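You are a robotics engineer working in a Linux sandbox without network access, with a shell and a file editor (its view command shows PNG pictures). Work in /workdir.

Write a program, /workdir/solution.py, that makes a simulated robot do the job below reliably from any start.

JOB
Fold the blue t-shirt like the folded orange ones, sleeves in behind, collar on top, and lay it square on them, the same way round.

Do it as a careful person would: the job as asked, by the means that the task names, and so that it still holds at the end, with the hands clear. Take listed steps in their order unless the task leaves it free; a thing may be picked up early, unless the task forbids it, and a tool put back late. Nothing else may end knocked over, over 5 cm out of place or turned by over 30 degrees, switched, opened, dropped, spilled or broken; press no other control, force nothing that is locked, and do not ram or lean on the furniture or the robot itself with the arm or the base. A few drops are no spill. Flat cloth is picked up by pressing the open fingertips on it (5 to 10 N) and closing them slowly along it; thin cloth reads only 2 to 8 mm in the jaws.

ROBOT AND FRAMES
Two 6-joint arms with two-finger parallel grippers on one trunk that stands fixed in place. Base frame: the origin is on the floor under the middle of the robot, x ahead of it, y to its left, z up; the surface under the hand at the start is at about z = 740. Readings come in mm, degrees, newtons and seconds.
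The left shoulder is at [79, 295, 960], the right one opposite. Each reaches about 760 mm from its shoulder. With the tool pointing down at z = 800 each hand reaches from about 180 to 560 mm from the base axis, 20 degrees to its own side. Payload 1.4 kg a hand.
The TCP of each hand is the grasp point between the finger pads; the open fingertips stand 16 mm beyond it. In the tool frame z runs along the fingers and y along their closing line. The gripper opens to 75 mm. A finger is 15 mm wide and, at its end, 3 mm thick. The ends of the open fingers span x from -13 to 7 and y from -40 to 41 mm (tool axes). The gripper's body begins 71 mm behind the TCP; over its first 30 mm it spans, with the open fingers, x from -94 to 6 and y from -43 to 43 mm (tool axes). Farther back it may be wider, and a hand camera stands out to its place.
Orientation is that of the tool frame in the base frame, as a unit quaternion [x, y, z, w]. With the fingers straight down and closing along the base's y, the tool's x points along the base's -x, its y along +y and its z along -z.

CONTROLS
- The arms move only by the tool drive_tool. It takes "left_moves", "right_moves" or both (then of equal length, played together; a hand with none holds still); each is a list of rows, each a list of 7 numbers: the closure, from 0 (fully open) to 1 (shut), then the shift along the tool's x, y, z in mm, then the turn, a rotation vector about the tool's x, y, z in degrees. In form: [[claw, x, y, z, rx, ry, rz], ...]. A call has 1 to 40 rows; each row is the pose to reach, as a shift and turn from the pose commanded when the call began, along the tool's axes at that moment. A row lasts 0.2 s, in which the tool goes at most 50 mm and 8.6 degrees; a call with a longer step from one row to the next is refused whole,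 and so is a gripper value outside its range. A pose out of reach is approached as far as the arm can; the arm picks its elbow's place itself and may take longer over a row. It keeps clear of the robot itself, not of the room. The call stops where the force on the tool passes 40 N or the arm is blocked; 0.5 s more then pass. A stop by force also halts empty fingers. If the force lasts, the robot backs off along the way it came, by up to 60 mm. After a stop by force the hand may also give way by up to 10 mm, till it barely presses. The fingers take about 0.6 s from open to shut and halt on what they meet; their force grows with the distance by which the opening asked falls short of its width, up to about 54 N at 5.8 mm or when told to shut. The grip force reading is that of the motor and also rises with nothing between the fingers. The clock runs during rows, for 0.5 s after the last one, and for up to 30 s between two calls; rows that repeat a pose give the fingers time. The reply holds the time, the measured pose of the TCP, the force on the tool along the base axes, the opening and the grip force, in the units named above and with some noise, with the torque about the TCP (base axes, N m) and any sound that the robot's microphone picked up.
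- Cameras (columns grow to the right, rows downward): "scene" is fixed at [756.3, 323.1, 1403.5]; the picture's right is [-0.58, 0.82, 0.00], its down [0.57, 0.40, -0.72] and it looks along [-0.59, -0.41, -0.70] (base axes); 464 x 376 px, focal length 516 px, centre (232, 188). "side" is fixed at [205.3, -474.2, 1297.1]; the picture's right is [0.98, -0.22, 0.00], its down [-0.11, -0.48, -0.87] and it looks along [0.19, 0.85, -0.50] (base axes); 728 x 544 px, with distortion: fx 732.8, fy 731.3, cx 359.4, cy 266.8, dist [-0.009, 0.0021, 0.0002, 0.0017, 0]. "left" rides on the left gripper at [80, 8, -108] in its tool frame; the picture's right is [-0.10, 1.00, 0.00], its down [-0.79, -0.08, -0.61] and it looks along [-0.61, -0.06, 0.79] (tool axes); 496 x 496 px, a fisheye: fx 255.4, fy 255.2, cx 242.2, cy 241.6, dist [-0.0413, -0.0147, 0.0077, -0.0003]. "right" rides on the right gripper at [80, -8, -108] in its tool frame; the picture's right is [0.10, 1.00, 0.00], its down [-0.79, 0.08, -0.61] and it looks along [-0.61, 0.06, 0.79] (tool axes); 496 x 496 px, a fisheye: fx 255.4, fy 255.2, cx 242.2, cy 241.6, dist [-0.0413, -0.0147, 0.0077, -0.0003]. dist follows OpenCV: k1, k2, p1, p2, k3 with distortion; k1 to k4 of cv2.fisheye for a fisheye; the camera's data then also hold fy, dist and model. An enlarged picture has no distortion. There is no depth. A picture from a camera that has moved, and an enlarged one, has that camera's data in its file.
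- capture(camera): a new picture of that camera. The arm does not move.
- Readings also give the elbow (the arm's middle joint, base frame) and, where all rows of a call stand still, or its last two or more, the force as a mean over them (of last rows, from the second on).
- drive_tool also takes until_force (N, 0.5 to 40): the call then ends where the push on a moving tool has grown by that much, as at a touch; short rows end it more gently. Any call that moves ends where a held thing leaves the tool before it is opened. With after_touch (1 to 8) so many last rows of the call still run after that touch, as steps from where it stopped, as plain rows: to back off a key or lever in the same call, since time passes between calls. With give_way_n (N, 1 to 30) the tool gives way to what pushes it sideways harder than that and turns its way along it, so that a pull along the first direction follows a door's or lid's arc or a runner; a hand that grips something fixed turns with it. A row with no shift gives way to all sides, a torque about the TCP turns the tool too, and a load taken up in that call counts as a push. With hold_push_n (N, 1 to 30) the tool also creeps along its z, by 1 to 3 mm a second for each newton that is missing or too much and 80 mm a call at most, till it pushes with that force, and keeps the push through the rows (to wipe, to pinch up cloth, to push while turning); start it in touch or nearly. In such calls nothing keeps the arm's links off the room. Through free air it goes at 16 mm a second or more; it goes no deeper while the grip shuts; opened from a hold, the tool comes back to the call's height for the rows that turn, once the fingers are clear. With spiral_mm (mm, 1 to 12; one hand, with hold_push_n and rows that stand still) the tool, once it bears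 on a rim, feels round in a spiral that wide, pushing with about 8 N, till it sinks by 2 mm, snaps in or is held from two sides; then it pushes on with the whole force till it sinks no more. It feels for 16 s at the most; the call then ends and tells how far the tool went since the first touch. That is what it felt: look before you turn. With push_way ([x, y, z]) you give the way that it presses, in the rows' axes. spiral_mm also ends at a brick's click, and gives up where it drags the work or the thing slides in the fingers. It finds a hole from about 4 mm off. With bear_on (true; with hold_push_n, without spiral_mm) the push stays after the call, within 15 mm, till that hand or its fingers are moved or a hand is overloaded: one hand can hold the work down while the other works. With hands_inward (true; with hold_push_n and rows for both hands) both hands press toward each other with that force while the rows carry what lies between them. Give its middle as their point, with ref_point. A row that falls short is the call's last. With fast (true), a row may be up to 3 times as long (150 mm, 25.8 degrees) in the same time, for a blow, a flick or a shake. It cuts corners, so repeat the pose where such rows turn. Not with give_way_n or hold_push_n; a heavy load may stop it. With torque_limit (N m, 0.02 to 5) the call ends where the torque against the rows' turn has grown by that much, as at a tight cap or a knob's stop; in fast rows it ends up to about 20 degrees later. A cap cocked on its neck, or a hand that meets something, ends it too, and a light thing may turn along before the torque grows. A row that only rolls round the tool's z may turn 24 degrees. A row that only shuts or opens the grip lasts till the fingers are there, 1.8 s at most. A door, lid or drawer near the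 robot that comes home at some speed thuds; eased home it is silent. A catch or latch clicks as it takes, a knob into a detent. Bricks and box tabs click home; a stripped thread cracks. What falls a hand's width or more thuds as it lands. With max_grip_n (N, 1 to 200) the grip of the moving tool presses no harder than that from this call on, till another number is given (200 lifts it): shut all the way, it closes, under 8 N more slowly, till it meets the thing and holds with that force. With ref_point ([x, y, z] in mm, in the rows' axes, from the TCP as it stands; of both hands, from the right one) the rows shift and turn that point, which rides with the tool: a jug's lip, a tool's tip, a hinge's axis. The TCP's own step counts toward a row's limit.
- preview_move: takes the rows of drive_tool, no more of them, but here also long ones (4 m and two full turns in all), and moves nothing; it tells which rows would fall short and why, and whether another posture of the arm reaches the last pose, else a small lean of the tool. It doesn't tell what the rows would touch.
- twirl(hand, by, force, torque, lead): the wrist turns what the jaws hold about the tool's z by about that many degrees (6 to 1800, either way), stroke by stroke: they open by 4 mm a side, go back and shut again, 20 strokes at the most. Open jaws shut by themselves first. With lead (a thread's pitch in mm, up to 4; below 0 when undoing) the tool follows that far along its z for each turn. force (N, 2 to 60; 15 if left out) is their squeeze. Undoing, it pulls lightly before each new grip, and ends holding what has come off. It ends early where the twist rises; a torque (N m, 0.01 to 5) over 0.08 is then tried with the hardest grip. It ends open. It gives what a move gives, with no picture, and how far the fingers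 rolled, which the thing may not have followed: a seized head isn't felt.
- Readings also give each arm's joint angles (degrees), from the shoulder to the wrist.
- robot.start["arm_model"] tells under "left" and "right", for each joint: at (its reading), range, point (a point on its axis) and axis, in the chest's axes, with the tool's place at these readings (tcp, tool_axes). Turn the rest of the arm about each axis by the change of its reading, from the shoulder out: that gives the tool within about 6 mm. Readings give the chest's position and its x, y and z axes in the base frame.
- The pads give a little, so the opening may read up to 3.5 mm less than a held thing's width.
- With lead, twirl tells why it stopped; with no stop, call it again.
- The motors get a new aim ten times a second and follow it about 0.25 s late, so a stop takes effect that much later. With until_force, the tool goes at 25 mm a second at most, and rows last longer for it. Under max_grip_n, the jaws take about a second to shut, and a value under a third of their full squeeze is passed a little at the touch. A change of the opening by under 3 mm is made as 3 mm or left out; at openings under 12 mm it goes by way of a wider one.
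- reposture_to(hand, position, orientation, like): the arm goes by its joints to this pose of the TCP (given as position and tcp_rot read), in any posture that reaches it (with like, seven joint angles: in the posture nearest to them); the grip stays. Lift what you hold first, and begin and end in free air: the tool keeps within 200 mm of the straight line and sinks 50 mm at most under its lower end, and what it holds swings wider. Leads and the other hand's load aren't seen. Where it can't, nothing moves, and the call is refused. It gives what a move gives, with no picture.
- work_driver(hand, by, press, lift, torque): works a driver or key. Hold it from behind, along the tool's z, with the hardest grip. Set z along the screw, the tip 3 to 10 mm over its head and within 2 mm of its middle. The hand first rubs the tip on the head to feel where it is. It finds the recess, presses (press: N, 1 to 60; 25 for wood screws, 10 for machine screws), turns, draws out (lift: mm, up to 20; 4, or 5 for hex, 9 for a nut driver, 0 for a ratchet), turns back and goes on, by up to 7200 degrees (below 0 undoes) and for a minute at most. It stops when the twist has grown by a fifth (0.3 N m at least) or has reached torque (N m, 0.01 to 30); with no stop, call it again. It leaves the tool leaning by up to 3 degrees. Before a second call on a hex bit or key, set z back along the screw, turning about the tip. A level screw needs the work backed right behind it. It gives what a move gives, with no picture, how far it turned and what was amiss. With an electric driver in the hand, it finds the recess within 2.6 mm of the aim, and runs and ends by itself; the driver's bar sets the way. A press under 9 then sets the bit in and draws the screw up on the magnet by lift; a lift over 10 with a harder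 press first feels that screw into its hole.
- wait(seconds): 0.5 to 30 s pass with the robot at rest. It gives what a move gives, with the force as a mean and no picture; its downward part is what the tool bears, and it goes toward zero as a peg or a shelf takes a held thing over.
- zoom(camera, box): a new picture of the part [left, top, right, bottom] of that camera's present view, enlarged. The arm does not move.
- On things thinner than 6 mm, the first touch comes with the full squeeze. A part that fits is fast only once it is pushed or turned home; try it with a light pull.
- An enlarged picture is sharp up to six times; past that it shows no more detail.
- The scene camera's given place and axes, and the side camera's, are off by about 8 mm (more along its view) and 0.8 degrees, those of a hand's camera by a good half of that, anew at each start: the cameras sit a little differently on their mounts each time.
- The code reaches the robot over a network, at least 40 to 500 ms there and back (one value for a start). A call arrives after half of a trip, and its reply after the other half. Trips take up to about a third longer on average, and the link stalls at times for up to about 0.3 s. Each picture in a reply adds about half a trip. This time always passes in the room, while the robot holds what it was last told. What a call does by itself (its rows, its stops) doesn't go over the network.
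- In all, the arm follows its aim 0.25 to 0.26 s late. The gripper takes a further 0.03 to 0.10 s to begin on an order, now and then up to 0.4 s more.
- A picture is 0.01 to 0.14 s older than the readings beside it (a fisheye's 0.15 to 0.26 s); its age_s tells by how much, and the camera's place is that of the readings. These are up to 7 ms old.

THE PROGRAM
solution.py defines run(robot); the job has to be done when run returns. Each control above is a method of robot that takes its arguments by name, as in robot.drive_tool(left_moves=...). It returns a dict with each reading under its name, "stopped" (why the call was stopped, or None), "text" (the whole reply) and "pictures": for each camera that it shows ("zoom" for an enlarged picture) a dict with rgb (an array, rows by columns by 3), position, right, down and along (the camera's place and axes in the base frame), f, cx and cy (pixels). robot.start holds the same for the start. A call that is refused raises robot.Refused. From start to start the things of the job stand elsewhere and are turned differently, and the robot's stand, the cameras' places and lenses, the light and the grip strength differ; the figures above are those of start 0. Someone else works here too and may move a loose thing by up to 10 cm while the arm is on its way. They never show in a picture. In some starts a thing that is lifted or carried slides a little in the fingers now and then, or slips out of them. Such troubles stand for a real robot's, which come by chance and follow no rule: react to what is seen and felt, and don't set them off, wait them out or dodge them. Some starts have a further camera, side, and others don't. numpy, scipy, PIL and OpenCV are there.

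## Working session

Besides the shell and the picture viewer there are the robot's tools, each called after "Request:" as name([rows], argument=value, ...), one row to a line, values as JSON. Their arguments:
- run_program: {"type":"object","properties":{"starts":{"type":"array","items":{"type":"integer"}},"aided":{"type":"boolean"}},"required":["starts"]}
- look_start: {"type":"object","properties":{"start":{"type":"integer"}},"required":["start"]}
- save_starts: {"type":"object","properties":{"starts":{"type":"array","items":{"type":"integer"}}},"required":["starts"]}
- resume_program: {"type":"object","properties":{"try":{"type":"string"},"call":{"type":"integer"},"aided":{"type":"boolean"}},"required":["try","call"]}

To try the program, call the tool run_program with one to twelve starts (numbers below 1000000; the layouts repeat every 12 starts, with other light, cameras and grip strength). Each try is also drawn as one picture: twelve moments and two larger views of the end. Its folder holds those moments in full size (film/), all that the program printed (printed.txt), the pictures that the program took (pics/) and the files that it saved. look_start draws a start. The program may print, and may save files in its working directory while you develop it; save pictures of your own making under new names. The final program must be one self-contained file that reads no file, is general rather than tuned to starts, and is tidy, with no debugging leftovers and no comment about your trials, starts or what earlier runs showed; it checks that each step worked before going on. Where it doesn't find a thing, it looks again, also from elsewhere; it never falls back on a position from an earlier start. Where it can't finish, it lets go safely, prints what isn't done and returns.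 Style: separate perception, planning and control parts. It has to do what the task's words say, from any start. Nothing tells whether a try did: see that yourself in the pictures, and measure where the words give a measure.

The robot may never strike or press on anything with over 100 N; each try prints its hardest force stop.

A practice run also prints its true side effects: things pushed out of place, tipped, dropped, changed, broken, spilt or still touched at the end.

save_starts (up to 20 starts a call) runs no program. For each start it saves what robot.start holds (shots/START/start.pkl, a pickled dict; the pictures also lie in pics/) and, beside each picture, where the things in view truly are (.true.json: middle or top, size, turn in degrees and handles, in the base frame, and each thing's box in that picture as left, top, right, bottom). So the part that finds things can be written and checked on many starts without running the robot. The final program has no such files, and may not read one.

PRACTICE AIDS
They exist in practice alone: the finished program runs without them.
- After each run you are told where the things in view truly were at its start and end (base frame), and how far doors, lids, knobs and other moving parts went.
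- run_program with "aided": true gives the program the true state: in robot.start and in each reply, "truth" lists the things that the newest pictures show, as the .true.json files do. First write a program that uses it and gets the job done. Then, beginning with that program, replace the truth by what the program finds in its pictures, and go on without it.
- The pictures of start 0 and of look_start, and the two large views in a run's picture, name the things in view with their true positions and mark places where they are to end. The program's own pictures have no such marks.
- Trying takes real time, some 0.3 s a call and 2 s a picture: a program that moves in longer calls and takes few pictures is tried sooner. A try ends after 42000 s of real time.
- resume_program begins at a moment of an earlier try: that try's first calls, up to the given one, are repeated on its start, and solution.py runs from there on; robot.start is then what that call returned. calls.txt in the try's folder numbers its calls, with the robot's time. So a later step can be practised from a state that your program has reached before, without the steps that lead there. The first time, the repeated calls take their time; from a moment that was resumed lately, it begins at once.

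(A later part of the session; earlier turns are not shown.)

```bash
cd /workdir; wc -l src/*.py; ls runs | tail -30
```

```text
   177 src/a_base.py
   302 src/b_vision.py
   142 src/c_survey.py
   183 src/c_tshirt.py
   299 src/d_plan.py
   289 src/e_legs.py
   202 src/f_pile.py
   579 src/f_steps.py
    98 src/g_control.py
   365 src/h_job.py
  2636 total
040_start90
040_start91
040_start92
040_start93
040_start94
040_start95
041_start100
041_start101
041_start102
041_start104
041_start112
041_start113
041_start116
041_start88
041_start96
041_start97
041_start98
041_start99
042_start120
042_start121
042_start122
042_start124
042_start125
042_start126
042_start127
042_start128
042_start131
042_start136
042_start137
042_start140
```

```bash
cd /workdir; cat src/h_job.py
```

```text
# ======================================================================================
# The job. Each step looks whether the one before it worked, acts, and names the step that follows.
# ======================================================================================

MAX_STEPS = 66  # after so many the shirt is not spread again
LAST_STEPS = 14  # so many more may finish what is begun
STEPS_TO_REFOLD = 12
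FLARE = 8.0  # by so much the folded shirt can be made narrower as it is carried to the pile
FOUR_LAYERS = 4.9  # the least that they read in the jaws
MOST_SLIP = 12.0  # of the upper orange shirt on the lower
PILE_RIM = np.array([6.0, 8.0])  # by so much the rounded pile is longer and wider than it looks


class Job:
    def __init__(self, robot):
        self.calibration = Calibration(robot.start)
        self.arms = Arms(robot, self.calibration)
        self.space = self.arms.space
        self.planner = self.laid = self.stacked = None
        self.pile_home = self.print_home = self.slip = None
        self.whereabouts = np.array([450.0, 0.0])
        self.random = np.random.default_rng(0)
        self.creep = FOLD_CREEP
        self.steps, self.lays, self.squarings, self.tried, self.pushed = 0, 0, 0, [], False
        self.undone = "the blue shirt is not folded"

    def do(self):
        self.get_bearings()
        self.go_on(self.spread)
        if self.pile_astray:
            self.steps = MAX_STEPS
            self.go_on(self.restore)

    def go_on(self, step):
        """Take step after step. One that fails is tried again with more care, and at last given up for an earlier one."""
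        failures = 0
        while step and self.steps < MAX_STEPS + LAST_STEPS * (step not in (self.fetch, self.spread)):
            self.steps += 0.4 if step in (self.stack, self.restore) else 1
            self.space.caution = 7.0 * (failures % 3)
            try:
                step, failures = step(), 0
            except (Failure, ValueError, self.arms.robot.Refused) as trouble:
                print(f"{step.__name__}: {trouble}")
                self.set_down()
                failures += 1
                if failures % 3 == 0 and step != self.restore:
                    step = self.fetch if step == self.spread else self.spread

    @property
    def tolerance(self):
        """How large a flaw is let pass on the way: more as the chances to do better run out."""
        return np.interp(self.steps, [MAX_STEPS / 3, MAX_STEPS], [1.0, 1.3])

    def varied(self, hold):
        """The hold at a cost that keeps the job from going round in circles."""
        if hold.kind == "outline":
            return replace(hold, cost=hold.cost + np.clip(0.1 * (len(self.tried) - 5), 0, 0.5) * self.random.uniform(-1, 1))
        return replace(hold, cost=hold.cost + 0.6 * max(self.tried[-5:].count(hold.kind) - 1, 0))

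    # ---- Looking ----

    def take_pictures(self, poses):
        with self.arms.route() as route:
            route.swing({hand: poses.get(hand, survey_pose(hand, self.whereabouts)) for hand in HANDS}, QUICK)
            route.pause(2)
        return [self.arms.picture(hand) for hand in poses]

    def sweep(self):
        return [picture for joints in SWEEP
                for picture in self.take_pictures({hand: pose_at(hand, np.array(joints, float)) for hand in HANDS})]

    def search(self, colour, heights, pictures=None):
        """Roughly where the garment of this colour is, from the picture of a sweep that shows it best."""
        surveys = [Survey([picture], self.calibration.table, colour, heights) for picture in pictures or self.sweep()]
        found = [survey for survey in surveys if survey.found]
        if not found:
            raise Failure(f"nothing {colour.__name__} is on the table")
        return max(found, key=lambda survey: survey.plumpness + 0.3 * survey.face_up).centre

    def get_bearings(self):
        pictures = self.sweep()
        if self.calibration.fit(pictures) < 0.6 and self.calibration.fit(self.sweep()) < 0.4:
            raise Failure("the table's edges are not clear")
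        self.arms.take_bearings()
        pictures = [self.calibration.locate(picture) for picture in pictures]
        self.whereabouts = self.search(Picture.blue, FLAT, pictures)
        self.look_at_pile(self.search(Picture.orange, PILED, pictures))

    def survey(self, poses, colour, heights):
        pictures = self.take_pictures(poses)
        survey = Survey(pictures, self.calibration.table, colour, heights)
        if survey.found:
            outline = at_height(survey.outline, heights[-1])
            pictures = [self.arms.picture(picture.hand, picture.box_around(outline)) for picture in pictures]
            survey = Survey(pictures, self.calibration.table, colour, heights)
        return survey

    def overlook(self, place):
        near = min(HANDS, key=lambda hand: norm(place - shoulder(hand)[:2]))
        return {near: overlook_pose(self.space, near, place)}

    def look_at_pile(self, place):
        for _ in range(3):
            survey = self.survey(self.overlook(place), Picture.orange, PILED)
            if survey.found and survey.face_up and (not survey.cut_off or norm(survey.centre - place) < 25):
                seen = Rectangle.around(survey.outline).facing(survey.centre - survey.print_centre)
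                self.space.pile = Rectangle(seen.centre, seen.angle, *PILE_RIM + [seen.length, seen.width])
                if not self.pushed:
                    self.pile_home, self.print_home = self.space.pile, seen.local(survey.print_centre)
                self.slip = 2 * (seen.local(survey.print_centre) - self.print_home)
                self.planner = Planner(self.space, self.pile_home)
                return
            place = survey.centre if survey.found else self.search(Picture.orange, PILED)
        raise Failure("the pile of orange shirts was not found")

    def look_at_shirt(self, heights=FLAT):
        for attempt in range(3):
            poses = {} if heights == STACKED else {hand: survey_pose(hand, self.whereabouts) for hand in HANDS}
            if attempt == 1 or not poses:
                poses.update(self.overlook(self.whereabouts))
            survey = self.survey(poses, Picture.blue, heights)
            self.whereabouts = survey.centre if survey.found else self.search(Picture.blue, FLAT)
            if survey.found and (attempt == 2 or not survey.cut_off):
                return survey
        raise Failure("the blue shirt was not found")

    # ---- Handling ----

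    def pinch(self, poses, width, slide=(0.0, 0.0)):
        with self.arms.route() as route:
            add_pinch(route, poses, width, slide)
        if not all(self.arms.holds_cloth(hand) for hand in poses):
            raise Failure("a pinch came up empty")

    def pinch_through(self, poses):
        """Pinch the strip, and once more where the jaws have missed the side that is folded in."""
        self.pinch(poses, WIDE)
        thin = [hand for hand in HANDS if self.arms.opening(hand) < FOUR_LAYERS]
        if thin:
            with contextlib.suppress(Unreachable), self.arms.route() as route:
                add_second_bite(route, thin)

    def pull_taut(self, span, height):
        """Spread the hands till they lag behind their aim; returns the length of the cloth between them."""
        gap = span.gap
        while span.gap - gap < 24 and span.gap < 600:
            span = span.moved(wider=55)
            try:
                with self.arms.route() as route:
                    route.move(span.poses(self.space, height), BRISK)
                    route.pause(1)
            except Unreachable:
                break
            gap = norm(self.arms.pose("left")[:3] - self.arms.pose("right")[:3])
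        return gap - 8

    def tow(self, tow):
        self.pinch({tow.hand: tow.pose}, NARROW, -(GRIP - 3) * heading(tow.stops[0][2]))
        with self.arms.route() as route:
            add_tow(route, tow.hand, tow.stops)
        self.whereabouts = tow.stops[-1][0] - 100 * heading(tow.stops[-1][2])

    def shove(self, shove):
        """Drag the pile by its top; or feel for the table beside it, and push along the table."""
        hand, add_legs, rise = shove.pusher.hand, add_drag, 0.0
        if isinstance(shove.pusher, Pusher):
            with self.arms.route() as route:
                add_probe(route, hand, backed(shove.poses[0]), shove.pusher.width)
            add_legs, rise = add_shove, np.clip(self.arms.pose(hand)[2] - TABLE_Z, -14, 3) - 1
        self.space.pile, self.pushed = None, True
        try:
            with self.arms.route(rise) as route:
                add_legs(route, hand, shove.poses)
        finally:
            self.space.pile = shove.end

    def set_down(self):
        """After a mishap: lay on the table whatever still hangs from the hands, open the jaws and lift them."""
        for attempt in range(4):
            self.arms.take_bearings()
            holding = [hand for hand in HANDS if self.arms.holds_cloth(hand) and self.arms.pose(hand)[2] > TABLE_Z + 100]
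            try:
                with self.arms.route() as route:
                    route.jaws([hand for hand in HANDS if hand not in holding], OPENING)
                    route.pause(2)
                    if len(holding) == 2 and attempt == 0:
                        add_plain_lay(route, self.planner.home)
                    elif holding:
                        add_lowering(route, holding[-1], self.planner.home.span)
                    route.move({hand: lifted(route.end(hand), max(TABLE_Z + 130 - route.end(hand)[2], 0)) for hand in HANDS}, BRISK)
                if holding:
                    self.whereabouts = self.planner.home.span.moved(150).middle
                return
            except Failure as trouble:
                print(f"letting go: {trouble}")
        self.arms.open_jaws()

    @property
    def pile_astray(self):
        return self.pushed and misplacement(self.space.pile, self.pile_home) > 1.5

    # ---- Steps ----

    def fetch(self, survey=None):
        """One hand takes the shirt by a corner and lays it where both hands reach it."""
        hand, pose = self.planner.fetching(survey or self.look_at_shirt(STACKED if self.stacked else FLAT))
        self.laid = self.stacked = None
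        self.undone, self.whereabouts = "the blue shirt is not folded", self.planner.home.span.moved(70).middle
        with self.arms.route() as route:
            route.move({OTHER[hand]: parked(OTHER[hand])}, QUICK)
        self.pinch({hand: pose}, WIDE)
        with self.arms.route() as route:
            route.shift([hand], [0, 0, 60], BRISK)
            add_lowering(route, hand, self.planner.home.span)
        return self.spread

    def spread(self, survey=None):
        """Hang the shirt from both hands, shake it and lay it out; from a fold line, this makes the first long fold."""
        survey = survey or self.look_at_shirt()
        if self.space.pile.outside(survey.outline).min() < -25:
            return self.fetch(survey)
        shoves = self.planner.clearing(Rectangle.around(survey.outline))
        if shoves:
            self.shove(shoves[0])
            self.look_at_pile(self.space.pile.centre)
            return self.spread
        lie = Lie(survey, self.laid)
        plan = self.planner.spreading(lie, [self.varied(hold) for hold in possible_holds(lie, self.laid, self.creep)], self.arms.row)
        if not plan:
            return self.fetch(survey)
        hold, poses, lay = plan
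        self.tried.append(hold.kind)
        self.pinch(poses, hold.width)
        counts = 1 + self.laid.times_held(hold.spots) if self.laid else (1, 1)
        self.laid, thicknesses, height = None, [self.arms.opening(hand) for hand in HANDS], hold.hang + 70
        with self.arms.route() as route:
            hanging = add_hanging(route, lay, height)
        if hold.slack:
            hanging = replace(hanging, gap=self.pull_taut(hanging, height) - 10)
            lay = self.planner.widened(lay, hold, hanging.gap + 10, self.arms.row)
        with contextlib.suppress(Unreachable), self.arms.route() as route:
            route.move(hanging.poses(self.space, height), BRISK)
            add_shakes(route, hanging, height)
        with self.arms.route() as route:
            add_spreading(route, lay, hold)
        self.laid = Laid(hold.kind, [lay.span.place(hand) for hand in HANDS], thicknesses,
                         np.sign(lay.travel) * heading(lay.span.angle), counts)
        self.whereabouts = lay.span.moved(0.45 * lay.travel).middle
        return self.tuck if hold.collar else self.spread

    def tuck(self):
        """Fold the second side in behind, which leaves a strip."""
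        survey = self.look_at_shirt()
        off, fold = second_fold(Lie(survey, self.laid), self.tolerance)
        self.creep = np.clip(self.creep - 0.5 * off, FOLD_CREEP - 20, FOLD_CREEP + 20)
        if fold is None:
            return self.spread(survey)
        poses, way = self.planner.tucking(*fold)
        self.pinch(poses, NARROW, GRIP * fold[1])
        self.laid = None
        with self.arms.route() as route:
            add_tuck(route, Span.held_by(poses), way)
        self.tried = []
        return self.halve

    def halve(self):
        """Lift the strip by its middle and lay it with the lower half underneath."""
        survey = self.look_at_shirt(FOLDED)
        strip = survey.face_up and survey.frame(survey.print_centre - survey.centre)
        if not strip or strip_flaw(survey, strip) > self.tolerance:
            return self.spread(survey)
        waist = cross_section(survey, strip, strip.length / 2 - FOLDED_LENGTH * min(strip.length / 462, 1))
        plan = self.planner.halving(waist.moved(wider=-2 * SIDE_INSET), strip.width + 15, self.arms.row)
        if not plan:
            self.tow(self.planner.haul(strip, (0, 180), lambda moved: self.planner.halving_cost(moved.centre, moved.angle)))
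            return self.halve
        poses, lay = plan
        self.pinch_through(poses)
        with self.arms.route() as route:
            add_halving(route, lay)
        self.whereabouts, self.lays = lay.span.moved(HALF_HANG / 2).middle, 0
        return self.stack

    def stack(self):
        """Push the pile to where both hands reach over it, square it up and lay the folded shirt on it."""
        survey = self.look_at_shirt(FOLDED)
        packet = survey.face_up and survey.frame(survey.centre - survey.print_centre)
        if not packet or not self.worth_laying(survey, packet):
            return self.spread(survey)
        self.undone = "the folded blue shirt is not on the pile"
        self.look_at_pile(self.space.pile.centre)
        shoves = self.planner.berthing(packet)
        if shoves:
            self.shove(shoves[0])
        elif norm(self.slip) > MOST_SLIP + 2 * self.squarings:
            self.squarings += 1
            self.shove(self.planner.squaring(self.slip))
        else:
            return self.lay_on_pile(survey, packet)
        return self.stack

    def worth_laying(self, survey, packet):
        return packet_flaw(survey, packet, replace(self.space.pile, width=self.space.pile.width + FLARE)) < 1.3 * self.tolerance

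    def lay_on_pile(self, survey, packet):
        fold, chest = (cross_section(survey, packet, along - packet.length / 2) for along in (GRIP + 8, 175))
        poses = self.planner.stacking(fold.moved(wider=-2 * SIDE_INSET))
        self.pinch(poses, NARROW, (GRIP - 3) * packet.along)
        held = Span.held_by({hand: self.arms.pose(hand) for hand in HANDS})
        held = replace(held, floor=self.space.ground(packet.centre), toes=stacking_toes(held, chest.gap))
        self.stacked = None
        with self.arms.route() as route:
            add_stacking(route, held, *self.planner.pile_lay(packet, held))
        self.lays += 1
        return self.inspect

    def look_at_stack(self):
        """See the shirt on the pile; the pile under it has moved as the shirt has."""
        self.whereabouts = self.space.pile.centre
        survey = self.look_at_shirt(STACKED)
        packet = survey.frame(self.space.pile.along)
        self.stacked = self.stacked or (self.space.pile, packet)
        self.space.pile = self.stacked[0].carried(self.stacked[1], packet)
        return survey, packet

    def inspect(self):
        """See whether the shirt is neat and lies square on the pile; if it is only askew or flared, lay it again."""
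        survey, packet = self.look_at_stack()
        if not survey.face_up or packet_flaw(survey, packet, self.space.pile) > 1:
            self.undone = "the blue shirt is not neatly folded"
        elif stack_flaw(survey, self.space.pile) > 1:
            self.undone = "the blue shirt does not lie square on the pile"
        else:
            self.undone = None
        if self.undone and self.lays < 3 and survey.face_up and self.worth_laying(survey, packet):
            return self.lay_on_pile(survey, packet)
        return self.restore

    def restore(self):
        """Push the pile back to where it stood. If the shirt on it will not do, begin again."""
        if self.stacked:
            garment = None
            self.look_at_stack()
        else:
            garment = Rectangle.around(self.look_at_shirt().outline)
            self.look_at_pile(self.space.pile.centre)
        shoves = self.pushed and self.planner.homing(garment)
        if shoves:
            self.shove(shoves[0])
            return self.restore
        return self.fetch if self.undone and self.steps < MAX_STEPS - STEPS_TO_REFOLD else None


def run(robot):
    job = Job(robot)
    try:
        job.do()
    except (Failure, robot.Refused) as trouble:
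        print(f"Gave up: {trouble}")
    job.set_down()
    print(f"Not done: {job.undone}." if job.undone else "The blue shirt lies folded on the pile.")
    if job.pile_astray:
        print("Not done: the pile is not back where it stood.")
```

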